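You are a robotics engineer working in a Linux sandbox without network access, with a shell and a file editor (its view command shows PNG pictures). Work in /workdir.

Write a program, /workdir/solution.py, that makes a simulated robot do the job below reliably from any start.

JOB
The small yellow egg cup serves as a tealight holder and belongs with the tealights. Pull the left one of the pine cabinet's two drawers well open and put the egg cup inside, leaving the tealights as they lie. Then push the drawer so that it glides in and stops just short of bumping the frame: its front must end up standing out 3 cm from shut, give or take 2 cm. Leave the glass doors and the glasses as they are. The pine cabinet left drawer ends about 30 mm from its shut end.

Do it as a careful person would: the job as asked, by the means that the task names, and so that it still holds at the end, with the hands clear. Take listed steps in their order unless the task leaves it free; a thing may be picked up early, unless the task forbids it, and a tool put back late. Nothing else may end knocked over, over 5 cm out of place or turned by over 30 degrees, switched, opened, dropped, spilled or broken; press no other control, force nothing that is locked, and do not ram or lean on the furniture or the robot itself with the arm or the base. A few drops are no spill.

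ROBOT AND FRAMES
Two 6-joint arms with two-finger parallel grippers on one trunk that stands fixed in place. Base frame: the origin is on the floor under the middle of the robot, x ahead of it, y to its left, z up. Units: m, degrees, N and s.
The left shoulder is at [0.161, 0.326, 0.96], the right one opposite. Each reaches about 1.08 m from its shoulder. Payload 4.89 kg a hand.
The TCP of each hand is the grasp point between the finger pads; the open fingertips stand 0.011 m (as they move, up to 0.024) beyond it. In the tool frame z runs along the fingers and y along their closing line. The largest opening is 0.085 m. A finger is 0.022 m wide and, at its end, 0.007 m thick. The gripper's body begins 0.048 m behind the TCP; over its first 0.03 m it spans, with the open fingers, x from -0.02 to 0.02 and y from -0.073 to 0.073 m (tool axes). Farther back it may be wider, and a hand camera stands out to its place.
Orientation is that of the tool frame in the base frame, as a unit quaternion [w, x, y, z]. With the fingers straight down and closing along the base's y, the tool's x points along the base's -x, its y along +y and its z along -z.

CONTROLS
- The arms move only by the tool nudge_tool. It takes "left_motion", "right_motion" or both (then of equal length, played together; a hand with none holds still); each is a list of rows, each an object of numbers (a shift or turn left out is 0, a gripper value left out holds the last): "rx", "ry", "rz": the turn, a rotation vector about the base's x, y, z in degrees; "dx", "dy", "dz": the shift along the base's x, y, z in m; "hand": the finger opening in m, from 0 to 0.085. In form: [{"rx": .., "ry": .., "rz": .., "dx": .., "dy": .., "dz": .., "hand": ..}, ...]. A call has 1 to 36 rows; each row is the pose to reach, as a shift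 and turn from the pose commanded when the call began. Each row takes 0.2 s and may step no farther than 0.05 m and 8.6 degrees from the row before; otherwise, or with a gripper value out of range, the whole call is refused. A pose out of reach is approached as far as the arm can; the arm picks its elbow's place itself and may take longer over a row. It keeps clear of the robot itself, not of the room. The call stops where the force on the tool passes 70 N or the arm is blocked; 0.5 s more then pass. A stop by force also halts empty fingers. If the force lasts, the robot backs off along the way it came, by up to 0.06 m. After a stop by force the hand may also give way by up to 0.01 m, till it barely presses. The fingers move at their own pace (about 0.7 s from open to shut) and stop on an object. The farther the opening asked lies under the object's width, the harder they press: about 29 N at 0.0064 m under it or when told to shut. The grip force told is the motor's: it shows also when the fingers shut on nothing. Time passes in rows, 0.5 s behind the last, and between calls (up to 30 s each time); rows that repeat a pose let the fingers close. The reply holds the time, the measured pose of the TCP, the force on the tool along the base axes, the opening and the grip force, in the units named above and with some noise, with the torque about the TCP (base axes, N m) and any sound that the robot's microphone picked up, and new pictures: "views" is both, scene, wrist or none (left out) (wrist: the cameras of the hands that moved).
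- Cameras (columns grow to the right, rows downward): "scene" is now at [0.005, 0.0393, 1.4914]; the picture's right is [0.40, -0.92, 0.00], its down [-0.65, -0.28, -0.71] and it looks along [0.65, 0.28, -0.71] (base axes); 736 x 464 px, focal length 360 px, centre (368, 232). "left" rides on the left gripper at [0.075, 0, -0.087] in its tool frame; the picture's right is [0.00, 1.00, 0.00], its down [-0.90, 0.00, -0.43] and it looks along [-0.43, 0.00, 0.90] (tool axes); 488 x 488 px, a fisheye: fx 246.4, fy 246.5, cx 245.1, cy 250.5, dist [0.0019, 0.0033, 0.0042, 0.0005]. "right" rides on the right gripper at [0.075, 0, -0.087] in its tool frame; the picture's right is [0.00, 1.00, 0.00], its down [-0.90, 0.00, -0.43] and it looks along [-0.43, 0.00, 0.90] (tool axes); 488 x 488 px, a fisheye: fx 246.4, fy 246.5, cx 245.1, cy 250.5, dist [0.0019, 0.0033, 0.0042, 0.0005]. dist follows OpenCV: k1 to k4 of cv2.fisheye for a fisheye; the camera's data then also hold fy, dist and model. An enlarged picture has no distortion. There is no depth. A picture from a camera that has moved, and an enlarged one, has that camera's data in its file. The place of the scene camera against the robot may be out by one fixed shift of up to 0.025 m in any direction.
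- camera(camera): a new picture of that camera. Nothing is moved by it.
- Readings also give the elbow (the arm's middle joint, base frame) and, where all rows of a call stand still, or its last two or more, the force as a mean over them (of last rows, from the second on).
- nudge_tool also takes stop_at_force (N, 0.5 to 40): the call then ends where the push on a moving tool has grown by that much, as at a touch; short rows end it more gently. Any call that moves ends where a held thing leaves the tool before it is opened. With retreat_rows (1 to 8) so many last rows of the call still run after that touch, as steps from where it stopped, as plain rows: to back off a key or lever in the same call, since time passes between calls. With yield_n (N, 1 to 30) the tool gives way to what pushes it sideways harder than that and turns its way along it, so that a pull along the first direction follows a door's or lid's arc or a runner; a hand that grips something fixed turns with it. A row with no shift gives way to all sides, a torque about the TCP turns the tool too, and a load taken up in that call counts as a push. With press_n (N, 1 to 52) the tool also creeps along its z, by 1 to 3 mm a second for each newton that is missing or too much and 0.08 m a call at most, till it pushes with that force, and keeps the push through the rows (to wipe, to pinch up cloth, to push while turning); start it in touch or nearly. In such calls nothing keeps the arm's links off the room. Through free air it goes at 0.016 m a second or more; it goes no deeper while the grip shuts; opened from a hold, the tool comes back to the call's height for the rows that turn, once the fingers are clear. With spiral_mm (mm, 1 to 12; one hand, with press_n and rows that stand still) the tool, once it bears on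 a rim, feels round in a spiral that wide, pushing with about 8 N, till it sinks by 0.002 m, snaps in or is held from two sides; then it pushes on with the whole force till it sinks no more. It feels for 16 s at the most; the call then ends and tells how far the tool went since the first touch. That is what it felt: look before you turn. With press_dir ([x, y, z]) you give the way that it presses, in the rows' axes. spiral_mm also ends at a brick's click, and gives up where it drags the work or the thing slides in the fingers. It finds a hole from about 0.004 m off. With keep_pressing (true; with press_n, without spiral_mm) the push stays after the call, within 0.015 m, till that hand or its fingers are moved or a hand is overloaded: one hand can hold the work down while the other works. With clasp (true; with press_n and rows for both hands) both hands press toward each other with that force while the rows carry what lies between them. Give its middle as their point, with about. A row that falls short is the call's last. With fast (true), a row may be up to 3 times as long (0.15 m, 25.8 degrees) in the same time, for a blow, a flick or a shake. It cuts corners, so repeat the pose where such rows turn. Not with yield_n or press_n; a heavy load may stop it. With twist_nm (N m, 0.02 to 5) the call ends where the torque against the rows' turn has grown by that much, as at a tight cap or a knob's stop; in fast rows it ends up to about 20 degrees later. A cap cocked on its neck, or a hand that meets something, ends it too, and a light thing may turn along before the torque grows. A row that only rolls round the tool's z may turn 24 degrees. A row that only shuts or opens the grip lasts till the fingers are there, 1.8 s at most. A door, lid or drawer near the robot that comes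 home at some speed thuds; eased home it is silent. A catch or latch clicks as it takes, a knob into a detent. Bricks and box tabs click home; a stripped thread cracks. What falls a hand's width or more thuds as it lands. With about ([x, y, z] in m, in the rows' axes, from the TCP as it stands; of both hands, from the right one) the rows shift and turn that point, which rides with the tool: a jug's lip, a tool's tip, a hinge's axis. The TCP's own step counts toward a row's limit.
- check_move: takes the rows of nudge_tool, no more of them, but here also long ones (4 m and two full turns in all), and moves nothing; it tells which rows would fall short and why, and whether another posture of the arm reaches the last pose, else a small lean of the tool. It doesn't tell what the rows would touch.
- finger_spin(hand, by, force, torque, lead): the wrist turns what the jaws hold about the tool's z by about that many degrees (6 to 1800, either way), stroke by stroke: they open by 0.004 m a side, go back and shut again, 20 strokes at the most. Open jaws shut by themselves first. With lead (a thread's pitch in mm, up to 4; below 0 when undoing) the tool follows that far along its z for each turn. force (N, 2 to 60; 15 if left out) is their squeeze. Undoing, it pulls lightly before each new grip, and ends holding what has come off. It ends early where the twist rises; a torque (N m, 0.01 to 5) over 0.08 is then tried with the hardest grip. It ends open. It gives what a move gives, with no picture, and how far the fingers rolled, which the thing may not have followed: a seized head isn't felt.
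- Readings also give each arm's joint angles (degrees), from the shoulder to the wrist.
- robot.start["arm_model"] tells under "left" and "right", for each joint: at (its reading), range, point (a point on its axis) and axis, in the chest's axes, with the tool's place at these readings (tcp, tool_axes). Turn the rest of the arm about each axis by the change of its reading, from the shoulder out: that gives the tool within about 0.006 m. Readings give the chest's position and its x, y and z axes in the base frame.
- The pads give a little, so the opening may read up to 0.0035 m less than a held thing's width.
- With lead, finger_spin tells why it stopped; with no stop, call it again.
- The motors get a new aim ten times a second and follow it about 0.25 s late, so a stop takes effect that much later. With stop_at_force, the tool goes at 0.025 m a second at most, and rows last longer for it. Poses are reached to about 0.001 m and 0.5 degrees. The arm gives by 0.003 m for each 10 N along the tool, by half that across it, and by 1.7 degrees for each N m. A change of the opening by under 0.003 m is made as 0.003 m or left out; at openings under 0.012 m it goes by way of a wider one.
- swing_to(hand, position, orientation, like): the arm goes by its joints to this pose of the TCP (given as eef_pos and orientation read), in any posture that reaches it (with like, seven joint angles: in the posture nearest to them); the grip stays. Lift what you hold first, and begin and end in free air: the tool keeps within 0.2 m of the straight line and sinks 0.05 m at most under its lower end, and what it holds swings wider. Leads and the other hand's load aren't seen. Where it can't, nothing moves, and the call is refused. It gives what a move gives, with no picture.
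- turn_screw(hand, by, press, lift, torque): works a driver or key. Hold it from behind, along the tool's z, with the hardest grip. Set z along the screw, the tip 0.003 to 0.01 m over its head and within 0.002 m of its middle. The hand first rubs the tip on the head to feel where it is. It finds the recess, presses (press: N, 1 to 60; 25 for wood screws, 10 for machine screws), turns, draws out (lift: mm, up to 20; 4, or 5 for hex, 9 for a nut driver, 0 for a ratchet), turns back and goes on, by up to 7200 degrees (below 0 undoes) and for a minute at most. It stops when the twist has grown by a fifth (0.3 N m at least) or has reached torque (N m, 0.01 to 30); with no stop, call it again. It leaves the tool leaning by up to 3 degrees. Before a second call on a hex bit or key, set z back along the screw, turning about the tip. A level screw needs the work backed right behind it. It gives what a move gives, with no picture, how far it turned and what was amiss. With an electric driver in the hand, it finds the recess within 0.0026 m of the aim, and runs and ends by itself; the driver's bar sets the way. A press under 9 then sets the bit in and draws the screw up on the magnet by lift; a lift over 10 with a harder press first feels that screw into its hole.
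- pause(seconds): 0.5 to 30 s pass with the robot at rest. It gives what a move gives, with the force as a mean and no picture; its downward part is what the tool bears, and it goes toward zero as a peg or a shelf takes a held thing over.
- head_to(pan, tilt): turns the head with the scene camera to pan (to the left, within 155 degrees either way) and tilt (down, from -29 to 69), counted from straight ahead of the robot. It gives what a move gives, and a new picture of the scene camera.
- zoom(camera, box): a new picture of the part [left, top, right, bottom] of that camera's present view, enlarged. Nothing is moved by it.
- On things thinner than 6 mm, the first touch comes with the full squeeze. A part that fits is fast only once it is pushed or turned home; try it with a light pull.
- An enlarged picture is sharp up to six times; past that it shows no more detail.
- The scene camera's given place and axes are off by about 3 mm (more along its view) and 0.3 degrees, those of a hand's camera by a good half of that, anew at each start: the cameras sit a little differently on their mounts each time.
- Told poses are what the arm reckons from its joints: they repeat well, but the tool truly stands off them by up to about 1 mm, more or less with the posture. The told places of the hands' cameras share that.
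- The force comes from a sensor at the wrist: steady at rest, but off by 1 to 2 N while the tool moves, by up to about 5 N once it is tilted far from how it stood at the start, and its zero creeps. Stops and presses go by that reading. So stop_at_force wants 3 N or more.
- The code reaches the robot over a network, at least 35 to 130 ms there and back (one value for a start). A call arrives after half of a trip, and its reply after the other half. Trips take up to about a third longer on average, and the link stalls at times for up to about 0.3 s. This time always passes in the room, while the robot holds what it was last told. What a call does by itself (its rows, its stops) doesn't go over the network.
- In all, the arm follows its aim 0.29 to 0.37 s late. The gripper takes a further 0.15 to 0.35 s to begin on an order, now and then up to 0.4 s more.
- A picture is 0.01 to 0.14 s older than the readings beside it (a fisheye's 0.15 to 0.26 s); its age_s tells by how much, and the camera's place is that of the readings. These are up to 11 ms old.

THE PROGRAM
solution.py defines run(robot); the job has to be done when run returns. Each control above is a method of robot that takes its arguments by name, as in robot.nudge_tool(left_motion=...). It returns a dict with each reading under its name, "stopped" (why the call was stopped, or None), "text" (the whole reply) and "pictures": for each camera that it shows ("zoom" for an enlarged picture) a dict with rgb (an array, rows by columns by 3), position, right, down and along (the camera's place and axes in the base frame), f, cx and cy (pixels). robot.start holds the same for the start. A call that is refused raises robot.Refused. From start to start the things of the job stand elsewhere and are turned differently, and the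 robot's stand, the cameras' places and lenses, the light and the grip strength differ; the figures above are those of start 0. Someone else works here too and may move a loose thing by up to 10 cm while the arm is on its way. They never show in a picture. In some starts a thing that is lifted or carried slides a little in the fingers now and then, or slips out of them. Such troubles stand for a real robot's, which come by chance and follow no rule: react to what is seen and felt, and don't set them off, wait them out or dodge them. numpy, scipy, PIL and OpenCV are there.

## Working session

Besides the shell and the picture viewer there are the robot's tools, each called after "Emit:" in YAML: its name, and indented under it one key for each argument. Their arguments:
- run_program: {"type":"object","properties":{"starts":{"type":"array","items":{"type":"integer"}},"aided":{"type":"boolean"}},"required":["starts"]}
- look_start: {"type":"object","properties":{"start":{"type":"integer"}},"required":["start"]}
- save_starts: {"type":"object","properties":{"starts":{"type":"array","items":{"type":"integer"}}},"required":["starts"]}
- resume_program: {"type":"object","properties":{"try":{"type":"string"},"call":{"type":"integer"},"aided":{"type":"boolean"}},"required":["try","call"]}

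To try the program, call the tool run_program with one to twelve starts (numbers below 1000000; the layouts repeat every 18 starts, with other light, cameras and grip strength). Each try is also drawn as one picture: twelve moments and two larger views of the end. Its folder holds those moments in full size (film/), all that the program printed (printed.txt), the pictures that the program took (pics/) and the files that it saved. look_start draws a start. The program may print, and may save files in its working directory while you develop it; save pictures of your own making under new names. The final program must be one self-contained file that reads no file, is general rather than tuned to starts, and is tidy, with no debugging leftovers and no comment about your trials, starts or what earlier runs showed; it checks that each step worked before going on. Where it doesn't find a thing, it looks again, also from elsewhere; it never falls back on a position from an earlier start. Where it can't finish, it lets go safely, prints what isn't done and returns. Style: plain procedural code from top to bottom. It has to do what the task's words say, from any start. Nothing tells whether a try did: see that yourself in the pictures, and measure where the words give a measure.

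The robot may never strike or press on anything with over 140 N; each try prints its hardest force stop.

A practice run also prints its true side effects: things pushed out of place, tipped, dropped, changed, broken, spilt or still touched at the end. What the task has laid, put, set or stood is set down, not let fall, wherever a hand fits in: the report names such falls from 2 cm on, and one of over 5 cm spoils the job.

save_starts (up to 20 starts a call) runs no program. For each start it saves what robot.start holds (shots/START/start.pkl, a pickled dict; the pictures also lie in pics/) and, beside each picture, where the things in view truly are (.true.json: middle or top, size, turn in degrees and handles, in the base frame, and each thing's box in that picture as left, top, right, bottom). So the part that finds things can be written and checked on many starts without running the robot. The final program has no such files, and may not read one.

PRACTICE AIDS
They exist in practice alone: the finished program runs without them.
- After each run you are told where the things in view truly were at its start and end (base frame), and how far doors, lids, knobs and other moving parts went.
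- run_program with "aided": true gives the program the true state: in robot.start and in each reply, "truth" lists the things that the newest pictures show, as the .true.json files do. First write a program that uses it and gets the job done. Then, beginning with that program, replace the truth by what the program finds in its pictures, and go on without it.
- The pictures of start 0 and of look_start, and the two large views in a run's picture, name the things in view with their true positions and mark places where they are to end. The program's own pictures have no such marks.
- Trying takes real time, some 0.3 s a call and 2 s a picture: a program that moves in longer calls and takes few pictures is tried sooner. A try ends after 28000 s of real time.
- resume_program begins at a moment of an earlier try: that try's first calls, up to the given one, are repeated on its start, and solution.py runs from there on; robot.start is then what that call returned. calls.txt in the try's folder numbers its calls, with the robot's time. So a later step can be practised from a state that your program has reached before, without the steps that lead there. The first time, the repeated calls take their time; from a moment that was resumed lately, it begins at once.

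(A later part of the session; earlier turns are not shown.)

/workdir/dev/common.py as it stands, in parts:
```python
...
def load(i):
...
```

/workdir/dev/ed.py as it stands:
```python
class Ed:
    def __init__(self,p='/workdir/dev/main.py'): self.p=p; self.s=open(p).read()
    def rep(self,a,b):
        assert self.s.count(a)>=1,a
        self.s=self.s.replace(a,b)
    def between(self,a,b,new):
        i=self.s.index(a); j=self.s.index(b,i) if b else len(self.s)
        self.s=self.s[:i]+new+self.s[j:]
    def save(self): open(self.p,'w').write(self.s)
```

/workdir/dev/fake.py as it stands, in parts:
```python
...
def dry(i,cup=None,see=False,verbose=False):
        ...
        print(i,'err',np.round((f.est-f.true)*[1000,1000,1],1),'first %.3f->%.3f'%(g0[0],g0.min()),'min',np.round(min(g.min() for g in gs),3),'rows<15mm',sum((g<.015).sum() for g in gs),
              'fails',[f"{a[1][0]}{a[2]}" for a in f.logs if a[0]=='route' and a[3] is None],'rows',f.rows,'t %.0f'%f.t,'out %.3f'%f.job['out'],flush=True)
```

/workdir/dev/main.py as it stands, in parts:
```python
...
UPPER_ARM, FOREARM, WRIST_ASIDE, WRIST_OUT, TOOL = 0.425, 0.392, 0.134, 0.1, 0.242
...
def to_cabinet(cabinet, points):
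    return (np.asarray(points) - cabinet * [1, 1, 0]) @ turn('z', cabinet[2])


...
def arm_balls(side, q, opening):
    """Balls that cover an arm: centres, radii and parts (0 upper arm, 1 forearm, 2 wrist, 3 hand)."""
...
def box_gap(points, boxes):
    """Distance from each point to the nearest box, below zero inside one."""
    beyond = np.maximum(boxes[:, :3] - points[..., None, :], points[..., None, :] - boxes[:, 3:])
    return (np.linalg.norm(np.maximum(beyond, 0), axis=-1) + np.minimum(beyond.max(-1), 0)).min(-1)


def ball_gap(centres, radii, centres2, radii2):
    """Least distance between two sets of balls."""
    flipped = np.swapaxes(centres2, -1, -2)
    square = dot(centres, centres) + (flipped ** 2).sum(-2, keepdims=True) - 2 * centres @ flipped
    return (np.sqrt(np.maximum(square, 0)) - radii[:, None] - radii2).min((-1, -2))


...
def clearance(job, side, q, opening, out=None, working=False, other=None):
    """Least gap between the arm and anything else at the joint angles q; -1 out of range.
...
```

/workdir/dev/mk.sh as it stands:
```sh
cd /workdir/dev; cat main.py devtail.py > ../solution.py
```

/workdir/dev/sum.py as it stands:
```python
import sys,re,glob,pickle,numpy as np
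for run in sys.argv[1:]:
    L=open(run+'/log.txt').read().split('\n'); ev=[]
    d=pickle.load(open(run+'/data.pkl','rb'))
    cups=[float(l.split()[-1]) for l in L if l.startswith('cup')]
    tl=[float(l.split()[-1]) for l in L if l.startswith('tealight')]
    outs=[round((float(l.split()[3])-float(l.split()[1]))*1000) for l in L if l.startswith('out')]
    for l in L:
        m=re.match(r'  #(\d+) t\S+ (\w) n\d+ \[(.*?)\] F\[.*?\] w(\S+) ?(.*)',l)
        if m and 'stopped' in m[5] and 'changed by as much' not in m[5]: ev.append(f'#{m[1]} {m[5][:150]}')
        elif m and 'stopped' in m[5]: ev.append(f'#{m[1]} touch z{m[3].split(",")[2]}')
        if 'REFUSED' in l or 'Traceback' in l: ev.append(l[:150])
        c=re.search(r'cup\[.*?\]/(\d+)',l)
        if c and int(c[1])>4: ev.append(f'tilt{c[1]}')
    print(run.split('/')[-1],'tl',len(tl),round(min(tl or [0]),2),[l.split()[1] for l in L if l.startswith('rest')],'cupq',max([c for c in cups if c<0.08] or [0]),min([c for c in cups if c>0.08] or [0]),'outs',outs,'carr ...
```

```bash
cd /workdir/dev && cat > t62.py <<'EOF'
import fake, sys, numpy as np, main as m
f=fake.dry(int(sys.argv[1]),see=True)
for a in f.logs:
    if a[0] in('pull','push','carry','look','route'): print(*[np.round(v,3) if isinstance(v,(float,np.ndarray)) else v for v in a])
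for k,(side,q,tr,job) in enumerate(f.trace):
    if tr:
        g=m.clearance(job,side,q,job['now'][side+'_grip_width'])
        if g.min()<0.012:
            print(k,side,job['out'],job['cup'],np.round(g,3)); i=g.argmin(); print(q[i],q[0],q[-1])
            c,rad,part=m.arm_balls(side,q[i],job['now'][side+'_grip_width']); cc=m.to_cabinet(job['cabinet'],c)
            print([round((m.box_gap(cc,b[None])-rad).min(),3) for b in m.CABINET_BOXES],[round((m.box_gap(cc+[job['out'],0,0],b[None])-rad).min(),3) for b in m.DRAWER_BOXES])
EOF
python3 t62.py 62
```

```text
pull right [ 0.766  0.455 -0.455] [ 0.643 -0.542  0.542] 0.102 0.022
route left 0.03 60
route right 0.03 62
pull right [ 0.5    0.75  -0.433] [-0.866  0.433 -0.25 ] 0.205 0.022
route right 0.03 33
route right 0.03 None
route right 0.022 83
look -10.0 65.0 0.3 0.032 [-55.784 -41.632 142.715 111.991  67.366 116.6  ]
route left 0.03 81
carry 0.01 [-15.  55.   0.] [-0.035 -0.07   0.817] [-30.  55.   0.] gaps 0.035 0.03 0.03 0.034
route left 0.03 32
push left [ 0.5    0.    -0.866] [-0.022  0.08   0.921] 0.015
route left 0.03 104
25 left 0.20500000000000004 [-0.034 -0.069  0.817] [ 0.041  0.044  0.037  0.028  0.019 -0.002 -0.004 -0.008 -0.004 -0.016  0.018  0.038  0.037  0.038  0.042  0.044  0.045  0.041  0.041  0.04   0.045  0.039  0.033  0.03   0.026  0.022  0.02   0.018
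  0.018]
[-74.583 -56.983 118.602 134.31   71.447 111.877] [-81.189 -45.269  99.042 144.072  59.48  104.951] [-94.157 -54.69  155.17   98.196  60.079  85.428]
[np.float64(0.311), np.float64(0.329), np.float64(0.271), np.float64(0.299), np.float64(0.367), np.float64(0.316), np.float64(0.22), np.float64(0.234), np.float64(0.559), np.float64(0.048), np.float64(0.102), np.float64(0.689)] [np.float64(0.084), np.float64(0.142), np.float64(0.095), np.float64(0.244), np.float64(0.088), np.float64(0.109)]
```

```bash
cd /workdir/dev && cat > e4.py <<'EOF'
from ed import Ed
e=Ed()
e.rep('''def clearance(job, side, q, opening''','''def wrist_ahead(q):
    """How far the wrist stands ahead of the shoulder's axis; near zero the arm's posture is not unique."""
    a2, a3, a4 = np.radians(q[:, 1:4]).T
    return UPPER_ARM * np.sin(a2) + FOREARM * np.sin(a2 + a3) + WRIST_OUT * np.cos(a2 + a3 - a4)


def clearance(job, side, q, opening''')
e.rep('''            ball_gap(p, r, *other_arm) - 0.008,
''','''            ball_gap(p, r, *other_arm) - 0.008,
            (wrist_ahead(flat[rows]) - 0.06) / 2,
''')
e.save()
EOF
python3 e4.py; sed -i "s/'rows',f.rows,/'ahead %.2f'%min(m.wrist_ahead(t[1]).min() for t in f.trace),'push',[(a[1][0],round(a[4],3)) for a in f.logs if a[0]=='push'],'rows',f.rows,/" fake.py; (timeout 570 python3 fake.py 0 8 14 18 26 32 36 44 50 > /tmp/a.txt &  timeout 570 python3 fake.py 54 62 68 72 80 86 90 108 1 2 3 4 5 6 7 9 10 11 12 13 15 16 17 > /tmp/b.txt; wait); cat /tmp/a.txt /tmp/b.txt | sed 's/err \[[^]]*\]//'; grep -h ^push ../runs/*_start{8,26}/log.txt
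```

```text
0  first 0.018->0.018 min 0.018 rows<15mm 0 fails ['r0.03'] ahead 0.16 push [('r', np.float64(0.02))] rows 562 t 18 out 0.030
8  first 0.026->0.026 min 0.017 rows<15mm 0 fails ['r0.03'] ahead 0.16 push [('r', np.float64(0.017))] rows 462 t 14 out 0.030
14  first 0.055->0.052 min 0.018 rows<15mm 0 fails ['r0.03'] ahead 0.16 push [('r', np.float64(0.015))] rows 525 t 27 out 0.030
18  first 0.025->0.025 min 0.02 rows<15mm 0 fails ['r0.03'] ahead 0.16 push [('r', np.float64(0.02))] rows 552 t 18 out 0.030
26  first 0.040->0.040 min 0.016 rows<15mm 0 fails ['r0.03'] ahead 0.14 push [('r', np.float64(0.016))] rows 446 t 14 out 0.030
32  first 0.051->0.051 min 0.021 rows<15mm 0 fails ['r0.03'] ahead 0.16 push [('r', np.float64(0.015))] rows 536 t 27 out 0.030
36  first 0.068->0.052 min 0.023 rows<15mm 0 fails ['r0.03'] ahead 0.16 push [('r', np.float64(0.02))] rows 554 t 17 out 0.030
44  first 0.032->0.032 min 0.015 rows<15mm 1 fails ['r0.03'] ahead 0.16 push [('r', np.float64(0.015))] rows 461 t 15 out 0.030
50  first 0.043->0.043 min 0.02 rows<15mm 0 fails ['r0.03'] ahead 0.16 push [('r', np.float64(0.015))] rows 533 t 27 out 0.030
54  first 0.067->0.052 min 0.02 rows<15mm 0 fails ['r0.03'] ahead 0.16 push [('r', np.float64(0.02))] rows 549 t 19 out 0.030
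62  first 0.040->0.040 min 0.018 rows<15mm 0 fails ['r0.03', 'l0.03'] ahead 0.14 push [('l', np.float64(0.015))] rows 391 t 21 out 0.030
68  first 0.030->0.030 min 0.015 rows<15mm 1 fails ['r0.03'] ahead 0.16 push [('r', np.float64(0.015))] rows 542 t 26 out 0.030
72  first 0.049->0.049 min 0.02 rows<15mm 0 fails ['r0.03'] ahead 0.16 push [('r', np.float64(0.02))] rows 551 t 18 out 0.030
80  first 0.033->0.033 min 0.019 rows<15mm 0 fails ['r0.03', 'l0.03'] ahead 0.15 push [('l', np.float64(0.015))] rows 412 t 22 out 0.030
86  first 0.015->0.015 min 0.015 rows<15mm 0 fails ['r0.03'] ahead 0.16 push [('r', np.float64(0.015))] rows 537 t 26 out 0.030
90  first 0.068->0.052 min 0.024 rows<15mm 0 fails ['r0.03'] ahead 0.16 push [('r', np.float64(0.02))] rows 566 t 20 out 0.030
108  first 0.016->0.016 min 0.016 rows<15mm 0 fails ['r0.03', 'r0.03'] ahead 0.16 push [('r', np.float64(0.02))] rows 560 t 23 out 0.030
1  first 0.060->0.052 min 0.03 rows<15mm 0 fails [] ahead 0.16 push [('l', np.float64(0.02))] rows 312 t 9 out 0.030
2  first 0.061->0.052 min 0.027 rows<15mm 0 fails [] ahead 0.16 push [('l', np.float64(0.02))] rows 313 t 9 out 0.030
3  first 0.055->0.052 min 0.029 rows<15mm 0 fails [] ahead 0.16 push [('l', np.float64(0.02))] rows 450 t 9 out 0.030
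4  first 0.054->0.052 min 0.028 rows<15mm 0 fails [] ahead 0.16 push [('l', np.float64(0.02))] rows 262 t 4 out 0.030
5  first 0.059->0.052 min 0.028 rows<15mm 0 fails [] ahead 0.16 push [('l', np.float64(0.02))] rows 268 t 5 out 0.030
6  first 0.018->0.018 min 0.018 rows<15mm 0 fails [] ahead 0.16 push [('l', np.float64(0.02))] rows 256 t 5 out 0.030
7  first 0.053->0.052 min 0.03 rows<15mm 0 fails [] ahead 0.16 push [('l', np.float64(0.02))] rows 265 t 5 out 0.030
9  first 0.060->0.052 min 0.027 rows<15mm 0 fails [] ahead 0.16 push [('l', np.float64(0.02))] rows 315 t 8 out 0.030
10  first 0.061->0.052 min 0.027 rows<15mm 0 fails [] ahead 0.16 push [('l', np.float64(0.02))] rows 311 t 9 out 0.030
11  first 0.066->0.052 min 0.029 rows<15mm 0 fails [] ahead 0.16 push [('l', np.float64(0.02))] rows 264 t 5 out 0.030
12  first 0.058->0.052 min 0.031 rows<15mm 0 fails [] ahead 0.16 push [('l', np.float64(0.02))] rows 308 t 9 out 0.030
13  first 0.064->0.052 min 0.031 rows<15mm 0 fails [] ahead 0.16 push [('l', np.float64(0.02))] rows 304 t 9 out 0.030
15  first 0.060->0.052 min 0.029 rows<15mm 0 fails [] ahead 0.16 push [('l', np.float64(0.02))] rows 250 t 5 out 0.030
16  first 0.066->0.052 min 0.032 rows<15mm 0 fails [] ahead 0.16 push [('l', np.float64(0.02))] rows 254 t 5 out 0.030
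17  first 0.060->0.052 min 0.03 rows<15mm 0 fails [] ahead 0.16 push [('l', np.float64(0.02))] rows 295 t 9 out 0.030
push left [0.5 0 -0.866] [-0.0215 0.08 0.9208] 0.0147
push left [0.5 0 -0.866] [-0.0215 0.08 0.9208] 0.01503
```

```bash
cd /workdir && sh dev/mk.sh && cp dev/main.py dev/main_v4.py
```

```text
(no output)
```

Emit:
run_program:
  starts: [24,35,36,37,38,39,40,41,42,49,62,86]
  aided: true

```text
start 24: the program ran to its end; ended at 102 s after 38 calls; force stops 0; side effects: none; picture: runs/015_start24/film.png
truly, at the start (base frame, m): pine cabinet left drawer middle [0.811, -0.048, 0.851], slid to 0.0 (shut 0.0, open 0.215); egg cup middle [0.8, -0.02, 0.981], turned 95.0 degrees; tumbler middle [0.467, -0.392, 1.265], turned -130.0 degrees; pine cabinet left glass door middle [0.736, 0.293, 1.476], turned to 90.0 degrees (shut 0.0, open 92.0); wine glass middle [0.517, -0.348, 1.055], turned -129.0 degrees; tumbler middle [0.531, -0.329, 1.265], turned -142.0 degrees; tumbler middle [0.782, -0.079, 1.265], turned -115.0 degrees; tumbler middle [0.841, -0.016, 1.265], turned -139.0 degrees; tumbler middle [0.719, -0.141, 1.265], turned -133.0 degrees; tumbler middle [0.904, 0.047, 1.265], turned -150.0 degrees
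truly, at the end (base frame, m): pine cabinet left drawer middle [0.789, -0.026, 0.851], slid to 0.0308 (shut 0.0, open 0.215); egg cup middle [0.791, -0.127, 0.838], turned 60.0 degrees; pine cabinet left drawer inside top [0.835, -0.073, 0.817], turned -135.0 degrees; tealight middle [0.812, -0.051, 0.825], turned -121.0 degrees; tealight middle [0.854, -0.005, 0.825], turned -134.0 degrees; wine glass middle [0.656, -0.209, 1.055], turned -131.0 degrees; tealight middle [0.9, 0.037, 0.825], turned -129.0 degrees; pine cabinet right glass door middle [0.466, -0.268, 1.476], turned to 0.0 degrees (shut 0.0, open 92.0); wine glass middle [0.588, -0.279, 1.055], turned -133.0 degrees; tumbler middle [0.467, -0.392, 1.265], turned -130.0 degrees; pine cabinet right drawer middle [0.529, -0.331, 0.851], slid to 0.0 (shut 0.0, open 0.215); tumbler middle [0.782, -0.079, 1.265], turned -115.0 degrees; tumbler middle [0.719, -0.141, 1.265], turned -133.0 degrees
truly, parts that move: pine cabinet left drawer slides from 0 (shut) to 215 (open) mm: 0 at the start, 0 to 204.7 on the way, 30.8 at the end; pine cabinet left glass door turns from 0 (shut) to 92 (open) degrees: 90 at the start, 90 to 90 on the way, 90 at the end; pine cabinet right glass door turns from 0 (shut) to 92 (open) degrees: 0 at the start, 0 to 0 on the way, 0 at the end; pine cabinet right drawer slides from 0 (shut) to 215 (open) mm: 0 at the start, 0 to 0 on the way, 0 at the end; pine cabinet left lower door turns from 0 (shut) to 92 (open) degrees: 0 at the start, 0 to 0 on the way, 0 at the end

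start 35: the program ran to its end; ended at 97 s after 41 calls; force stops 0; side effects: none; picture: runs/015_start35/film.png
truly, at the start (base frame, m): pine cabinet left drawer middle [0.811, -0.119, 0.851], slid to 0.0 (shut 0.0, open 0.215); egg cup middle [0.832, -0.146, 0.981], turned 84.0 degrees; tumbler middle [0.592, -0.335, 1.265], turned -132.0 degrees; tumbler middle [0.531, -0.4, 1.265], turned -142.0 degrees; wine glass middle [0.585, -0.42, 1.055], turned -133.0 degrees; wine glass middle [0.655, -0.349, 1.055], turned -131.0 degrees; tumbler middle [0.719, -0.212, 1.265], turned -133.0 degrees; pine cabinet right glass door middle [0.466, -0.339, 1.476], turned to 0.0 degrees (shut 0.0, open 92.0); wine glass middle [0.515, -0.489, 1.055], turned -129.0 degrees; tumbler middle [0.781, -0.15, 1.265], turned -115.0 degrees; pine cabinet right drawer middle [0.529, -0.402, 0.851], slid to 0.0 (shut 0.0, open 0.215); pine cabinet left glass door middle [0.737, 0.222, 1.476], turned to 90.0 degrees (shut 0.0, open 92.0)
truly, at the end (base frame, m): pine cabinet left drawer middle [0.789, -0.097, 0.851], slid to 0.0306 (shut 0.0, open 0.215); egg cup middle [0.791, -0.199, 0.838], turned 51.0 degrees; pine cabinet left drawer inside top [0.835, -0.144, 0.817], turned -135.0 degrees; tealight middle [0.812, -0.122, 0.825], turned -121.0 degrees; tealight middle [0.854, -0.076, 0.825], turned -134.0 degrees; tealight middle [0.901, -0.034, 0.825], turned -129.0 degrees; pine cabinet right glass door middle [0.466, -0.339, 1.476], turned to 0.0 degrees (shut 0.0, open 92.0); wine glass middle [0.655, -0.349, 1.055], turned -131.0 degrees; pine cabinet right drawer middle [0.529, -0.402, 0.851], slid to 0.0 (shut 0.0, open 0.215); tumbler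 middle [0.781, -0.15, 1.265], turned -115.0 degrees; tumbler middle [0.719, -0.212, 1.265], turned -133.0 degrees
truly, parts that move: pine cabinet left drawer slides from 0 (shut) to 215 (open) mm: 0 at the start, 0 to 204.6 on the way, 30.6 at the end; pine cabinet right glass door turns from 0 (shut) to 92 (open) degrees: 0 at the start, 0 to 0 on the way, 0 at the end; pine cabinet right drawer slides from 0 (shut) to 215 (open) mm: 0 at the start, 0 to 0 on the way, 0 at the end; pine cabinet left glass door turns from 0 (shut) to 92 (open) degrees: 90 at the start, 90 to 90 on the way, 90 at the end; pine cabinet left lower door turns from 0 (shut) to 92 (open) degrees: 0 at the start, 0 to 0 on the way, 0 at the end

start 36: the program ran to its end; ended at 182 s after 64 calls; force stops 0; side effects: none; picture: runs/015_start36/film.png
truly, at the start (base frame, m): pine cabinet left drawer middle [0.608, 0.439, 0.851], slid to 0.0 (shut 0.0, open 0.215); egg cup middle [0.63, 0.408, 0.981], turned 66.0 degrees; tumbler middle [0.608, 0.042, 1.265], turned -97.0 degrees; tumbler middle [0.609, 0.396, 1.265], turned -70.0 degrees; tumbler middle [0.608, -0.047, 1.265], turned -85.0 degrees; tumbler middle [0.606, 0.483, 1.265], turned -94.0 degrees; tumbler middle [0.609, 0.308, 1.265], turned -88.0 degrees; tumbler middle [0.606, 0.131, 1.265], turned -87.0 degrees; tumbler middle [0.606, 0.572, 1.265], turned -105.0 degrees; pine cabinet right glass door middle [0.519, 0.04, 1.476], turned to 0.0 degrees (shut 0.0, open 92.0); tumbler middle [0.608, 0.22, 1.265], turned -105.0 degrees; pine cabinet left glass door middle [0.314, 0.627, 1.476], turned to 90.0 degrees (shut 0.0, open 92.0); wine glass middle [0.722, -0.031, 1.055], turned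 -84.0 degrees; wine glass middle [0.723, 0.067, 1.055], turned -88.0 degrees; wine glass middle [0.722, 0.166, 1.055], turned -86.0 degrees; pine cabinet right drawer middle [0.608, 0.04, 0.851], slid to 0.0 (shut 0.0, open 0.215)
truly, at the end (base frame, m): pine cabinet left drawer middle [0.579, 0.439, 0.851], slid to 0.0284 (shut 0.0, open 0.215); egg cup middle [0.654, 0.371, 0.838], turned 39.0 degrees; pine cabinet left drawer inside top [0.644, 0.438, 0.817], turned -90.0 degrees; tealight middle [0.548, 0.322, 0.825], turned -74.0 degrees; tealight middle [0.548, 0.384, 0.825], turned -104.0 degrees; tealight middle [0.549, 0.447, 0.825], turned -102.0 degrees; tealight middle [0.547, 0.507, 0.825], turned -100.0 degrees; tealight middle [0.612, 0.438, 0.825], turned -76.0 degrees; tealight middle [0.61, 0.5, 0.825], turned -89.0 degrees; pine cabinet right drawer middle [0.608, 0.04, 0.851], slid to 0.0 (shut 0.0, open 0.215); tealight middle [0.613, 0.563, 0.825], turned -84.0 degrees; tumbler middle [0.609, 0.308, 1.265], turned -88.0 degrees; wine glass middle [0.722, 0.166, 1.055], turned -86.0 degrees; tumbler middle [0.608, 0.22, 1.265], turned -105.0 degrees; tumbler middle [0.609, 0.396, 1.265], turned -70.0 degrees
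truly, parts that move: pine cabinet left drawer slides from 0 (shut) to 215 (open) mm: 0 at the start, 0 to 202.6 on the way, 28.4 at the end; pine cabinet right glass door turns from 0 (shut) to 92 (open) degrees: 0 at the start, 0 to 0 on the way, 0 at the end; pine cabinet left glass door turns from 0 (shut) to 92 (open) degrees: 90 at the start, 90 to 90 on the way, 90 at the end; pine cabinet right drawer slides from 0 (shut) to 215 (open) mm: 0 at the start, 0 to 0 on the way, 0 at the end; pine cabinet left lower door turns from 0 (shut) to 92 (open) degrees: 0 at the start, 0 to 0 on the way, 0 at the end

start 37: the program ran to its end; ended at 112 s after 48 calls; force stops 0; side effects: none; picture: runs/015_start37/film.png
truly, at the start (base frame, m): pine cabinet left drawer middle [0.811, -0.119, 0.851], slid to 0.0 (shut 0.0, open 0.215); egg cup middle [0.824, -0.141, 0.981], turned -7.0 degrees; tumbler middle [0.531, -0.4, 1.265], turned -142.0 degrees; tumbler middle [0.592, -0.335, 1.265], turned -132.0 degrees; tumbler middle [0.467, -0.463, 1.265], turned -130.0 degrees; pine cabinet right glass door middle [0.466, -0.339, 1.476], turned to 0.0 degrees (shut 0.0, open 92.0); wine glass middle [0.588, -0.423, 1.055], turned -133.0 degrees; tumbler middle [0.719, -0.212, 1.265], turned -133.0 degrees; wine glass middle [0.658, -0.352, 1.055], turned -131.0 degrees; wine glass middle [0.518, -0.491, 1.055], turned -129.0 degrees; pine cabinet left glass door middle [0.737, 0.222, 1.476], turned to 90.0 degrees (shut 0.0, open 92.0); coffee cup middle [0.541, -0.386, 1.523], turned -136.0 degrees; tumbler middle [0.781, -0.15, 1.265], turned -115.0 degrees
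truly, at the end (base frame, m): pine cabinet left drawer middle [0.79, -0.098, 0.851], slid to 0.0294 (shut 0.0, open 0.215); egg cup middle [0.792, -0.202, 0.838], turned -44.0 degrees; pine cabinet left drawer inside top [0.836, -0.145, 0.817], turned -135.0 degrees; tealight middle [0.813, -0.123, 0.825], turned -121.0 degrees; tealight middle [0.855, -0.077, 0.825], turned -134.0 degrees; tealight middle [0.902, -0.035, 0.825], turned -129.0 degrees; pine cabinet right glass door middle [0.466, -0.339, 1.476], turned to 0.0 degrees (shut 0.0, open 92.0); wine glass middle [0.658, -0.352, 1.055], turned -131.0 degrees; pine cabinet right drawer middle [0.529, -0.402, 0.851], slid to 0.0 (shut 0.0, open 0.215); tumbler middle [0.781, -0.15, 1.265], turned -115.0 degrees; tumbler middle [0.719, -0.212, 1.265], turned -133.0 degrees
truly, parts that move: pine cabinet left drawer slides from 0 (shut) to 215 (open) mm: 0 at the start, 0 to 203.9 on the way, 29.4 at the end; pine cabinet right glass door turns from 0 (shut) to 92 (open) degrees: 0 at the start, 0 to 0 on the way, 0 at the end; pine cabinet left glass door turns from 0 (shut) to 92 (open) degrees: 90 at the start, 90 to 90 on the way, 90 at the end; pine cabinet right drawer slides from 0 (shut) to 215 (open) mm: 0 at the start, 0 to 0 on the way, 0 at the end; pine cabinet left lower door turns from 0 (shut) to 92 (open) degrees: 0 at the start, 0 to 0 on the way, 0 at the end

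start 38: the program ran to its end; ended at 116 s after 51 calls; force stops 0; side effects: none; picture: runs/015_start38/film.png
truly, at the start (base frame, m): pine cabinet left drawer middle [0.811, -0.119, 0.851], slid to 0.0 (shut 0.0, open 0.215); egg cup middle [0.844, -0.217, 0.981], turned -43.0 degrees; tumbler middle [0.531, -0.4, 1.265], turned -142.0 degrees; tumbler middle [0.467, -0.463, 1.265], turned -130.0 degrees; wine glass middle [0.528, -0.362, 1.055], turned -133.0 degrees; pine cabinet right glass door middle [0.466, -0.338, 1.476], turned to 0.0 degrees (shut 0.0, open 92.0); wine glass middle [0.458, -0.43, 1.055], turned -129.0 degrees; wine glass middle [0.597, -0.291, 1.055], turned -131.0 degrees; tumbler middle [0.656, -0.274, 1.265], turned -150.0 degrees; tumbler middle [0.719, -0.212, 1.265], turned -133.0 degrees; pine cabinet left glass door middle [0.736, 0.222, 1.476], turned to 90.0 degrees (shut 0.0, open 92.0); tumbler middle [0.782, -0.15, 1.265], turned -115.0 degrees; tumbler middle [0.841, -0.087, 1.265], turned -139.0 degrees
truly, at the end (base frame, m): pine cabinet left drawer middle [0.79, -0.097, 0.851], slid to 0.0303 (shut 0.0, open 0.215); egg cup middle [0.793, -0.2, 0.838], turned -43.0 degrees; pine cabinet left drawer inside top [0.835, -0.144, 0.817], turned -135.0 degrees; tealight middle [0.812, -0.122, 0.825], turned -121.0 degrees; wine glass middle [0.597, -0.291, 1.055], turned -131.0 degrees; tealight middle [0.901, -0.034, 0.825], turned -129.0 degrees; pine cabinet right glass door middle [0.466, -0.338, 1.476], turned to 0.0 degrees (shut 0.0, open 92.0); wine glass middle [0.528, -0.362, 1.055], turned -133.0 degrees; pine cabinet right drawer middle [0.529, -0.402, 0.851], slid to 0.0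 (shut 0.0, open 0.215); tumbler middle [0.782, -0.15, 1.265], turned -115.0 degrees; tumbler middle [0.719, -0.212, 1.265], turned -133.0 degrees
truly, parts that move: pine cabinet left drawer slides from 0 (shut) to 215 (open) mm: 0 at the start, 0 to 204.2 on the way, 30.3 at the end; pine cabinet right glass door turns from 0 (shut) to 92 (open) degrees: 0 at the start, 0 to 0 on the way, 0 at the end; pine cabinet left glass door turns from 0 (shut) to 92 (open) degrees: 90 at the start, 90 to 90 on the way, 90 at the end; pine cabinet right drawer slides from 0 (shut) to 215 (open) mm: 0 at the start, 0 to 0 on the way, 0 at the end; pine cabinet left lower door turns from 0 (shut) to 92 (open) degrees: 0 at the start, 0 to 0 on the way, 0 at the end

start 39: the program ran to its end; ended at 139 s after 52 calls; force stops 0; side effects: none; picture: runs/015_start39/film.png
truly, at the start (base frame, m): pine cabinet left drawer middle [0.846, -0.154, 0.851], slid to 0.0 (shut 0.0, open 0.215); egg cup middle [0.867, -0.161, 0.981], turned 79.0 degrees; wine glass middle [0.624, -0.319, 1.055], turned -131.0 degrees; wine glass middle [0.554, -0.389, 1.055], turned -133.0 degrees; tumbler middle [0.627, -0.371, 1.265], turned -132.0 degrees; wine glass middle [0.485, -0.458, 1.055], turned -129.0 degrees; tumbler middle [0.566, -0.435, 1.265], turned -142.0 degrees; tumbler middle [0.502, -0.498, 1.265], turned -130.0 degrees; tumbler middle [0.754, -0.248, 1.265], turned -133.0 degrees; pine cabinet right glass door middle [0.501, -0.374, 1.476], turned to 0.0 degrees (shut 0.0, open 92.0); pine cabinet left glass door middle [0.772, 0.186, 1.476], turned to 90.0 degrees (shut 0.0, open 92.0); tumbler middle [0.817, -0.186, 1.265], turned -115.0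 degrees; pine cabinet right drawer middle [0.564, -0.437, 0.851], slid to 0.0 (shut 0.0, open 0.215); coffee cup middle [0.576, -0.421, 1.523], turned -136.0 degrees
truly, at the end (base frame, m): pine cabinet left drawer middle [0.822, -0.13, 0.851], slid to 0.0339 (shut 0.0, open 0.215); egg cup middle [0.824, -0.231, 0.838], turned 39.0 degrees; pine cabinet left drawer inside top [0.868, -0.177, 0.817], turned -135.0 degrees; tealight middle [0.845, -0.155, 0.825], turned -121.0 degrees; wine glass middle [0.624, -0.319, 1.055], turned -131.0 degrees; tealight middle [0.934, -0.067, 0.825], turned -129.0 degrees; wine glass middle [0.554, -0.389, 1.055], turned -133.0 degrees; pine cabinet right drawer middle [0.564, -0.437, 0.851], slid to 0.0 (shut 0.0, open 0.215); pine cabinet right glass door middle [0.501, -0.374, 1.476], turned to 0.0 degrees (shut 0.0, open 92.0); tumbler middle [0.817, -0.186, 1.265], turned -115.0 degrees; tumbler middle [0.754, -0.248, 1.265], turned -133.0 degrees
truly, parts that move: pine cabinet left drawer slides from 0 (shut) to 215 (open) mm: 0 at the start, 0 to 203.9 on the way, 33.9 at the end; pine cabinet right glass door turns from 0 (shut) to 92 (open) degrees: 0 at the start, 0 to 0 on the way, 0 at the end; pine cabinet left glass door turns from 0 (shut) to 92 (open) degrees: 90 at the start, 90 to 90 on the way, 90 at the end; pine cabinet right drawer slides from 0 (shut) to 215 (open) mm: 0 at the start, 0 to 0 on the way, 0 at the end; pine cabinet left lower door turns from 0 (shut) to 92 (open) degrees: 0 at the start, 0 to 0 on the way, 0 at the end

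start 40: the program ran to its end; ended at 111 s after 51 calls; force stops 0; side effects: none; picture: runs/015_start40/film.png
truly, at the start (base frame, m): pine cabinet left drawer middle [0.882, -0.119, 0.851], slid to 0.0 (shut 0.0, open 0.215); egg cup middle [0.857, -0.097, 0.981], turned 147.0 degrees; pine cabinet left drawer inside top [0.927, -0.165, 0.817], turned -135.0 degrees; tumbler middle [0.601, -0.4, 1.265], turned -142.0 degrees; tumbler middle [0.663, -0.335, 1.265], turned -132.0 degrees; tumbler middle [0.538, -0.463, 1.265], turned -130.0 degrees; wine glass middle [0.651, -0.357, 1.055], turned -133.0 degrees; wine glass middle [0.581, -0.425, 1.055], turned -129.0 degrees; pine cabinet right glass door middle [0.536, -0.338, 1.476], turned to 0.0 degrees (shut 0.0, open 92.0); wine glass middle [0.721, -0.286, 1.055], turned -131.0 degrees; tumbler middle [0.79, -0.212, 1.265], turned -133.0 degrees; tumbler middle [0.852, -0.15, 1.265], turned -115.0 degrees
truly, at the end (base frame, m): pine cabinet left drawer middle [0.859, -0.096, 0.851], slid to 0.0317 (shut 0.0, open 0.215); egg cup middle [0.861, -0.197, 0.838], turned 128.0 degrees; pine cabinet left drawer inside top [0.905, -0.143, 0.817], turned -135.0 degrees; wine glass middle [0.721, -0.286, 1.055], turned -131.0 degrees; wine glass middle [0.651, -0.357, 1.055], turned -133.0 degrees; pine cabinet right drawer middle [0.599, -0.402, 0.851], slid to 0.0 (shut 0.0, open 0.215); tumbler middle [0.852, -0.15, 1.265], turned -115.0 degrees; tumbler middle [0.79, -0.212, 1.265], turned -133.0 degrees
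truly, parts that move: pine cabinet left drawer slides from 0 (shut) to 215 (open) mm: 0 at the start, 0 to 204 on the way, 31.7 at the end; pine cabinet right glass door turns from 0 (shut) to 92 (open) degrees: 0 at the start, 0 to 0 on the way, 0 at the end; pine cabinet right drawer slides from 0 (shut) to 215 (open) mm: 0 at the start, 0 to 0 on the way, 0 at the end; pine cabinet left lower door turns from 0 (shut) to 92 (open) degrees: 0 at the start, 0 to 0 on the way, 0 at the end

start 41: the program ran to its end; ended at 89 s after 36 calls; force stops 0; side effects: none; picture: runs/015_start41/film.png
truly, at the start (base frame, m): pine cabinet left drawer middle [0.846, -0.154, 0.851], slid to 0.0 (shut 0.0, open 0.215); egg cup middle [0.815, -0.172, 0.981], turned -40.0 degrees; pine cabinet left drawer inside top [0.892, -0.2, 0.817], turned -135.0 degrees; tumbler middle [0.566, -0.435, 1.265], turned -142.0 degrees; tumbler middle [0.627, -0.371, 1.265], turned -132.0 degrees; tumbler middle [0.503, -0.498, 1.265], turned -130.0 degrees; pine cabinet right glass door middle [0.501, -0.374, 1.476], turned to 0.0 degrees (shut 0.0, open 92.0); tumbler middle [0.691, -0.31, 1.265], turned -150.0 degrees; wine glass middle [0.608, -0.442, 1.055], turned -133.0 degrees; wine glass middle [0.538, -0.511, 1.055], turned -129.0 degrees; tumbler middle [0.755, -0.247, 1.265], turned -133.0 degrees; wine glass middle [0.678, -0.372, 1.055], turned -131.0 degrees; coffee cup middle [0.687, -0.314, 1.523], turned -136.0 degrees; tumbler middle [0.817, -0.185, 1.265], turned -115.0 degrees
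truly, at the end (base frame, m): pine cabinet left drawer middle [0.826, -0.134, 0.851], slid to 0.0284 (shut 0.0, open 0.215); egg cup middle [0.829, -0.237, 0.838], turned -65.0 degrees; pine cabinet left drawer inside top [0.872, -0.18, 0.817], turned -135.0 degrees; wine glass middle [0.678, -0.372, 1.055], turned -131.0 degrees; pine cabinet right drawer middle [0.564, -0.437, 0.851], slid to 0.0 (shut 0.0, open 0.215); tumbler middle [0.817, -0.185, 1.265], turned -115.0 degrees; tumbler middle [0.755, -0.247, 1.265], turned -133.0 degrees; pine cabinet right glass door middle [0.501, -0.374, 1.476], turned to 0.0 degrees (shut 0.0, open 92.0)
truly, parts that move: pine cabinet left drawer slides from 0 (shut) to 215 (open) mm: 0 at the start, 0 to 203.7 on the way, 28.4 at the end; pine cabinet right glass door turns from 0 (shut) to 92 (open) degrees: 0 at the start, 0 to 0 on the way, 0 at the end; pine cabinet right drawer slides from 0 (shut) to 215 (open) mm: 0 at the start, 0 to 0 on the way, 0 at the end; pine cabinet left lower door turns from 0 (shut) to 92 (open) degrees: 0 at the start, 0 to 0 on the way, 0 at the end

start 42: the program ran to its end; ended at 91 s after 37 calls; force stops 0; side effects: none; picture: runs/015_start42/film.png
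truly, at the start (base frame, m): pine cabinet left drawer middle [0.811, -0.048, 0.851], slid to 0.0 (shut 0.0, open 0.215); egg cup middle [0.8, -0.021, 0.981], turned 95.0 degrees; pine cabinet right glass door middle [0.466, -0.268, 1.476], turned to 0.0 degrees (shut 0.0, open 92.0); tumbler middle [0.531, -0.329, 1.265], turned -142.0 degrees; tumbler middle [0.592, -0.265, 1.265], turned -132.0 degrees; tumbler middle [0.467, -0.392, 1.265], turned -130.0 degrees; wine glass middle [0.517, -0.349, 1.055], turned -129.0 degrees; wine glass middle [0.588, -0.279, 1.055], turned -133.0 degrees; tumbler middle [0.719, -0.142, 1.265], turned -133.0 degrees; wine glass middle [0.656, -0.209, 1.055], turned -131.0 degrees; tumbler middle [0.781, -0.08, 1.265], turned -115.0 degrees; pine cabinet left glass door middle [0.737, 0.292, 1.476], turned to 90.0 degrees (shut 0.0, open 92.0)
truly, at the end (base frame, m): pine cabinet left drawer middle [0.79, -0.028, 0.851], slid to 0.0292 (shut 0.0, open 0.215); egg cup middle [0.798, -0.123, 0.838], turned 60.0 degrees; pine cabinet left drawer inside top [0.836, -0.074, 0.817], turned -135.0 degrees; tealight middle [0.813, -0.052, 0.825], turned -121.0 degrees; tealight middle [0.855, -0.006, 0.825], turned -134.0 degrees; wine glass middle [0.656, -0.209, 1.055], turned -131.0 degrees; tealight middle [0.902, 0.036, 0.825], turned -129.0 degrees; pine cabinet right glass door middle [0.466, -0.268, 1.476], turned to 0.0 degrees (shut 0.0, open 92.0); wine glass middle [0.588, -0.279, 1.055], turned -133.0 degrees; pine cabinet right drawer middle [0.529, -0.331, 0.851], slid to 0.0 (shut 0.0, open 0.215); tumbler middle [0.467, -0.392, 1.265], turned -130.0 degrees; tumbler middle [0.781, -0.08, 1.265], turned -115.0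 degrees; tumbler middle [0.719, -0.142, 1.265], turned -133.0 degrees
truly, parts that move: pine cabinet left drawer slides from 0 (shut) to 215 (open) mm: 0 at the start, 0 to 204.9 on the way, 29.2 at the end; pine cabinet right glass door turns from 0 (shut) to 92 (open) degrees: 0 at the start, 0 to 0 on the way, 0 at the end; pine cabinet left glass door turns from 0 (shut) to 92 (open) degrees: 90 at the start, 90 to 90 on the way, 90 at the end; pine cabinet right drawer slides from 0 (shut) to 215 (open) mm: 0 at the start, 0 to 0 on the way, 0 at the end; pine cabinet left lower door turns from 0 (shut) to 92 (open) degrees: 0 at the start, 0 to 0 on the way, 0 at the end

start 49: the program ran to its end; ended at 107 s after 48 calls; force stops 0; side effects: none; picture: runs/015_start49/film.png
truly, at the start (base frame, m): pine cabinet left drawer middle [0.846, -0.084, 0.851], slid to 0.0 (shut 0.0, open 0.215); egg cup middle [0.828, -0.117, 0.981], turned -49.0 degrees; tumbler middle [0.627, -0.3, 1.265], turned -132.0 degrees; tumbler middle [0.566, -0.364, 1.265], turned -142.0 degrees; tumbler middle [0.691, -0.239, 1.265], turned -150.0 degrees; tumbler middle [0.502, -0.427, 1.265], turned -130.0 degrees; tumbler middle [0.754, -0.177, 1.265], turned -133.0 degrees; pine cabinet right glass door middle [0.501, -0.303, 1.476], turned to 0.0 degrees (shut 0.0, open 92.0); wine glass middle [0.67, -0.433, 1.055], turned -133.0 degrees; tumbler middle [0.817, -0.115, 1.265], turned -115.0 degrees; wine glass middle [0.739, -0.363, 1.055], turned -131.0 degrees; wine glass middle [0.6, -0.502, 1.055], turned -129.0 degrees; pine cabinet right drawer middle [0.564, -0.367, 0.851], slid to 0.0 (shut 0.0, open 0.215); pine cabinet left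 glass door middle [0.772, 0.257, 1.476], turned to 90.0 degrees (shut 0.0, open 92.0); tumbler middle [0.876, -0.052, 1.265], turned -139.0 degrees
truly, at the end (base frame, m): pine cabinet left drawer middle [0.824, -0.061, 0.851], slid to 0.0318 (shut 0.0, open 0.215); egg cup middle [0.825, -0.16, 0.838], turned -80.0 degrees; pine cabinet left drawer inside top [0.869, -0.108, 0.817], turned -135.0 degrees; tealight middle [0.846, -0.086, 0.825], turned -121.0 degrees; tealight middle [0.888, -0.04, 0.825], turned -134.0 degrees; tealight middle [0.935, 0.002, 0.825], turned -129.0 degrees; pine cabinet right drawer middle [0.564, -0.367, 0.851], slid to 0.0 (shut 0.0, open 0.215); pine cabinet right glass door middle [0.501, -0.303, 1.476], turned to 0.0 degrees (shut 0.0, open 92.0); tumbler middle [0.817, -0.115, 1.265], turned -115.0 degrees; tumbler middle [0.754, -0.177, 1.265], turned -133.0 degrees
truly, parts that move: pine cabinet left drawer slides from 0 (shut) to 215 (open) mm: 0 at the start, 0 to 204 on the way, 31.8 at the end; pine cabinet right glass door turns from 0 (shut) to 92 (open) degrees: 0 at the start, 0 to 0 on the way, 0 at the end; pine cabinet right drawer slides from 0 (shut) to 215 (open) mm: 0 at the start, 0 to 0 on the way, 0 at the end; pine cabinet left glass door turns from 0 (shut) to 92 (open) degrees: 90 at the start, 90 to 90 on the way, 90 at the end; pine cabinet left lower door turns from 0 (shut) to 92 (open) degrees: 0 at the start, 0 to 0 on the way, 0 at the end

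start 62: the program ran to its end; ended at 171 s after 63 calls; force stops 0; side effects: none; picture: runs/015_start62/film.png
truly, at the start (base frame, m): pine cabinet left drawer middle [0.658, 0.489, 0.851], slid to 0.0 (shut 0.0, open 0.215); egg cup middle [0.632, 0.46, 0.981], turned -21.0 degrees; pine cabinet left glass door middle [0.364, 0.677, 1.476], turned to 90.0 degrees (shut 0.0, open 92.0); tumbler middle [0.658, 0.092, 1.265], turned -97.0 degrees; tumbler middle [0.658, 0.003, 1.265], turned -85.0 degrees; tumbler middle [0.656, 0.181, 1.265], turned -87.0 degrees; pine cabinet right glass door middle [0.569, 0.09, 1.476], turned to 0.0 degrees (shut 0.0, open 92.0); tumbler middle [0.656, 0.533, 1.265], turned -94.0 degrees; tumbler middle [0.659, 0.446, 1.265], turned -70.0 degrees; tumbler middle [0.656, 0.622, 1.265], turned -105.0 degrees; tumbler middle [0.658, 0.27, 1.265], turned -105.0 degrees; tumbler middle [0.659, 0.358, 1.265], turned -88.0 degrees; wine glass middle [0.78, 0.019, 1.055], turned -84.0 degrees; wine glass middle [0.781, 0.117, 1.055], turned -88.0 degrees
truly, at the end (base frame, m): pine cabinet left drawer middle [0.63, 0.489, 0.851], slid to 0.028 (shut 0.0, open 0.215); egg cup middle [0.706, 0.418, 0.838], turned -49.0 degrees; pine cabinet left drawer inside top [0.694, 0.488, 0.817], turned -90.0 degrees; tumbler middle [0.656, 0.533, 1.265], turned -94.0 degrees; tumbler middle [0.656, 0.622, 1.265], turned -105.0 degrees; tumbler middle [0.659, 0.446, 1.265], turned -70.0 degrees
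truly, parts that move: pine cabinet left drawer slides from 0 (shut) to 215 (open) mm: 0 at the start, 0 to 204.3 on the way, 28 at the end; pine cabinet left glass door turns from 0 (shut) to 92 (open) degrees: 90 at the start, 90 to 90 on the way, 90 at the end; pine cabinet right glass door turns from 0 (shut) to 92 (open) degrees: 0 at the start, 0 to 0 on the way, 0 at the end; pine cabinet right drawer slides from 0 (shut) to 215 (open) mm: 0 at the start, 0 to 0 on the way, 0 at the end; pine cabinet left lower door turns from 0 (shut) to 92 (open) degrees: 0 at the start, 0 to 0 on the way, 0 at the end

start 86: the program ran to its end; ended at 184 s after 63 calls; force stops 0; side effects: none; picture: runs/015_start86/film.png
truly, at the start (base frame, m): pine cabinet left drawer middle [0.608, 0.489, 0.851], slid to 0.0 (shut 0.0, open 0.215); egg cup middle [0.647, 0.531, 0.981], turned -30.0 degrees; tumbler middle [0.606, 0.533, 1.265], turned -94.0 degrees; tumbler middle [0.606, 0.622, 1.265], turned -105.0 degrees; tumbler middle [0.609, 0.446, 1.265], turned -70.0 degrees; tumbler middle [0.608, 0.092, 1.265], turned -97.0 degrees; tumbler middle [0.609, 0.358, 1.265], turned -88.0 degrees; tumbler middle [0.606, 0.181, 1.265], turned -87.0 degrees; pine cabinet left glass door middle [0.314, 0.677, 1.476], turned to 90.0 degrees (shut 0.0, open 92.0); pine cabinet right glass door middle [0.519, 0.09, 1.476], turned to 0.0 degrees (shut 0.0, open 92.0); wine glass middle [0.663, 0.019, 1.055], turned -84.0 degrees; tumbler middle [0.608, 0.27, 1.265], turned -105.0 degrees; wine glass middle [0.663, 0.117, 1.055], turned -88.0 degrees; wine glass middle [0.662, 0.216, 1.055], turned -86.0 degrees; pine cabinet right drawer middle [0.608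, 0.09, 0.851], slid to 0.0 (shut 0.0, open 0.215)
truly, at the end (base frame, m): pine cabinet left drawer middle [0.579, 0.489, 0.851], slid to 0.0283 (shut 0.0, open 0.215); egg cup middle [0.655, 0.415, 0.838], turned -59.0 degrees; pine cabinet left drawer inside top [0.644, 0.488, 0.817], turned -90.0 degrees; tealight middle [0.548, 0.372, 0.825], turned -74.0 degrees; tealight middle [0.548, 0.434, 0.825], turned -104.0 degrees; tealight middle [0.549, 0.497, 0.825], turned -102.0 degrees; tealight middle [0.613, 0.488, 0.825], turned -76.0 degrees; tealight middle [0.61, 0.55, 0.825], turned -89.0 degrees; wine glass middle [0.662, 0.216, 1.055], turned -86.0 degrees; pine cabinet right drawer middle [0.608, 0.09, 0.851], slid to 0.0 (shut 0.0, open 0.215); tealight middle [0.613, 0.613, 0.825], turned -84.0 degrees; wine glass middle [0.663, 0.117, 1.055], turned -88.0 degrees; tumbler middle [0.609, 0.358, 1.265], turned -88.0 degrees; tumbler middle [0.608, 0.27, 1.265], turned -105.0 degrees; tumbler middle [0.609, 0.446, 1.265], turned -70.0 degrees; pine cabinet right glass door middle [0.519, 0.09, 1.476], turned to 0.0 degrees (shut 0.0, open 92.0)
truly, parts that move: pine cabinet left drawer slides from 0 (shut) to 215 (open) mm: 0 at the start, 0 to 203.7 on the way, 28.3 at the end; pine cabinet left glass door turns from 0 (shut) to 92 (open) degrees: 90 at the start, 90 to 90 on the way, 90 at the end; pine cabinet right glass door turns from 0 (shut) to 92 (open) degrees: 0 at the start, 0 to 0 on the way, 0 at the end; pine cabinet right drawer slides from 0 (shut) to 215 (open) mm: 0 at the start, 0 to 0 on the way, 0 at the end; pine cabinet left lower door turns from 0 (shut) to 92 (open) degrees: 0 at the start, 0 to 0 on the way, 0 at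 the end
```

```bash
cd /workdir; python3 dev/sum.py runs/015_* | cut -c1-220; cat > dev/slide.py <<'EOF'
import sys,glob,pickle,numpy as np
# cup motion relative to the TCP while held, and cup moves by the other person
for run in sorted(glob.glob('/workdir/runs/*_start*')):
    try: d=pickle.load(open(run+'/data.pkl','rb'))
    except Exception: continue
    rel=None; worst=0; tilt=0; moved=0; prev=None; ever=False
    for n,name,kw,r in d:
        e=[t for t in (r.get('truth') or []) if 'egg' in t['name']]
        if not e or 'left_grip_width' not in r: continue
        c=np.array(e[0]['centre']); held=0.036<r['left_grip_width']<0.048 and r['left_grasp_force']>5
        if held:
            ever=True
            z=c[2]-r['left_eef_pos'][2]
            rel=z if rel is None else rel; worst=min(worst,z-rel); tilt=max(tilt,e[0]['tilt'])
        else:
            rel=None
            if not ever and prev is not None: moved+=np.linalg.norm(c-prev)
        prev=c
    if worst<-0.002 or moved>0.01 or tilt>3: print(run.split('/')[-1],'slid %.0f mm'%(-worst*1000),'tilt',tilt,'moved %.0f mm'%(moved*1000))
EOF
python3 dev/slide.py
```

```text
015_start24 tl 8 0.26 ['0.01667'] cupq 0.01935 0.1655 outs [7, -3] carries 1 ['#29 touch z 0.855']
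015_start35 tl 8 0.31 ['0.01803'] cupq 0.07597 0.09865 outs [-2, -1] carries 3 ['#32 touch z 0.8553']
015_start36 tl 8 0.16 ['0.03126'] cupq 0.0423 0.1869 outs [8, -1, -1] carries 3 ['#39 touch z 0.997', '#52 touch z 0.8558']
015_start37 tl 8 0.25 ['0.02057'] cupq 0.0272 0.173 outs [-3, -3] carries 3 ['#26 touch z 0.9962', '#39 touch z 0.8551']
015_start38 tl 8 0.25 ['0.01831'] cupq 0.03018 0.1892 outs [-1, 0] carries 5 ['#29 touch z 0.9953', '#42 touch z 0.8674']
015_start39 tl 8 0.27 ['0.01839'] cupq 0.0298 0.1614 outs [-2, 1] carries 3 ['#28 touch z 0.9968', '#43 touch z 0.8556']
015_start40 tl 8 0.26 ['0.02979'] cupq 0.0262 0.1763 outs [-2, -2] carries 4 ['#29 touch z 0.9976', '#42 touch z 0.8564']
015_start41 tl 8 0.27 ['0.01356'] cupq 0.025 0.22 outs [-3, -4] carries 1 ['#27 touch z 0.8558']
015_start42 tl 8 0.22 ['0.02039'] cupq 0.02822 0.1921 outs [-1, -3] carries 1 ['#27 touch z 0.8558']
015_start49 tl 8 0.25 ['0.03662'] cupq 0.02125 0.1553 outs [-4, -3] carries 3 ['#26 touch z 0.997', '#39 touch z 0.8549']
015_start62 tl 8 0.27 ['0.02427'] cupq 0.02144 0.183 outs [-2, -2, 0] carries 4 ['#41 touch z 0.9971', '#54 touch z 0.8565']
015_start86 tl 7 0.27 ['0.01842'] cupq 0.02233 0.189 outs [4, 4, 0] carries 3 ['#38 touch z 0.9961', '#51 touch z 0.8546']
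008_start0 slid 12 mm tilt 1 moved 0 mm
009_start2 slid 0 mm tilt 0 moved 75 mm
009_start7 slid 0 mm tilt 1 moved 68 mm
009_start8 slid 11 mm tilt 2 moved 0 mm
010_start10 slid 10 mm tilt 6 moved 0 mm
010_start14 slid 0 mm tilt 1 moved 69 mm
010_start2 slid 11 mm tilt 1 moved 0 mm
010_start9 slid 0 mm tilt 0 moved 99 mm
012_start15 slid 0 mm tilt 0 moved 74 mm
012_start19 slid 0 mm tilt 0 moved 50 mm
013_start27 slid 0 mm tilt 6 moved 0 mm
013_start28 slid 1 mm tilt 6 moved 0 mm
013_start29 slid 0 mm tilt 1 moved 96 mm
013_start31 slid 0 mm tilt 0 moved 97 mm
015_start35 slid 0 mm tilt 1 moved 75 mm
015_start38 slid 12 mm tilt 1 moved 92 mm
015_start40 slid 0 mm tilt 4 moved 98 mm
015_start62 slid 0 mm tilt 1 moved 71 mm
```

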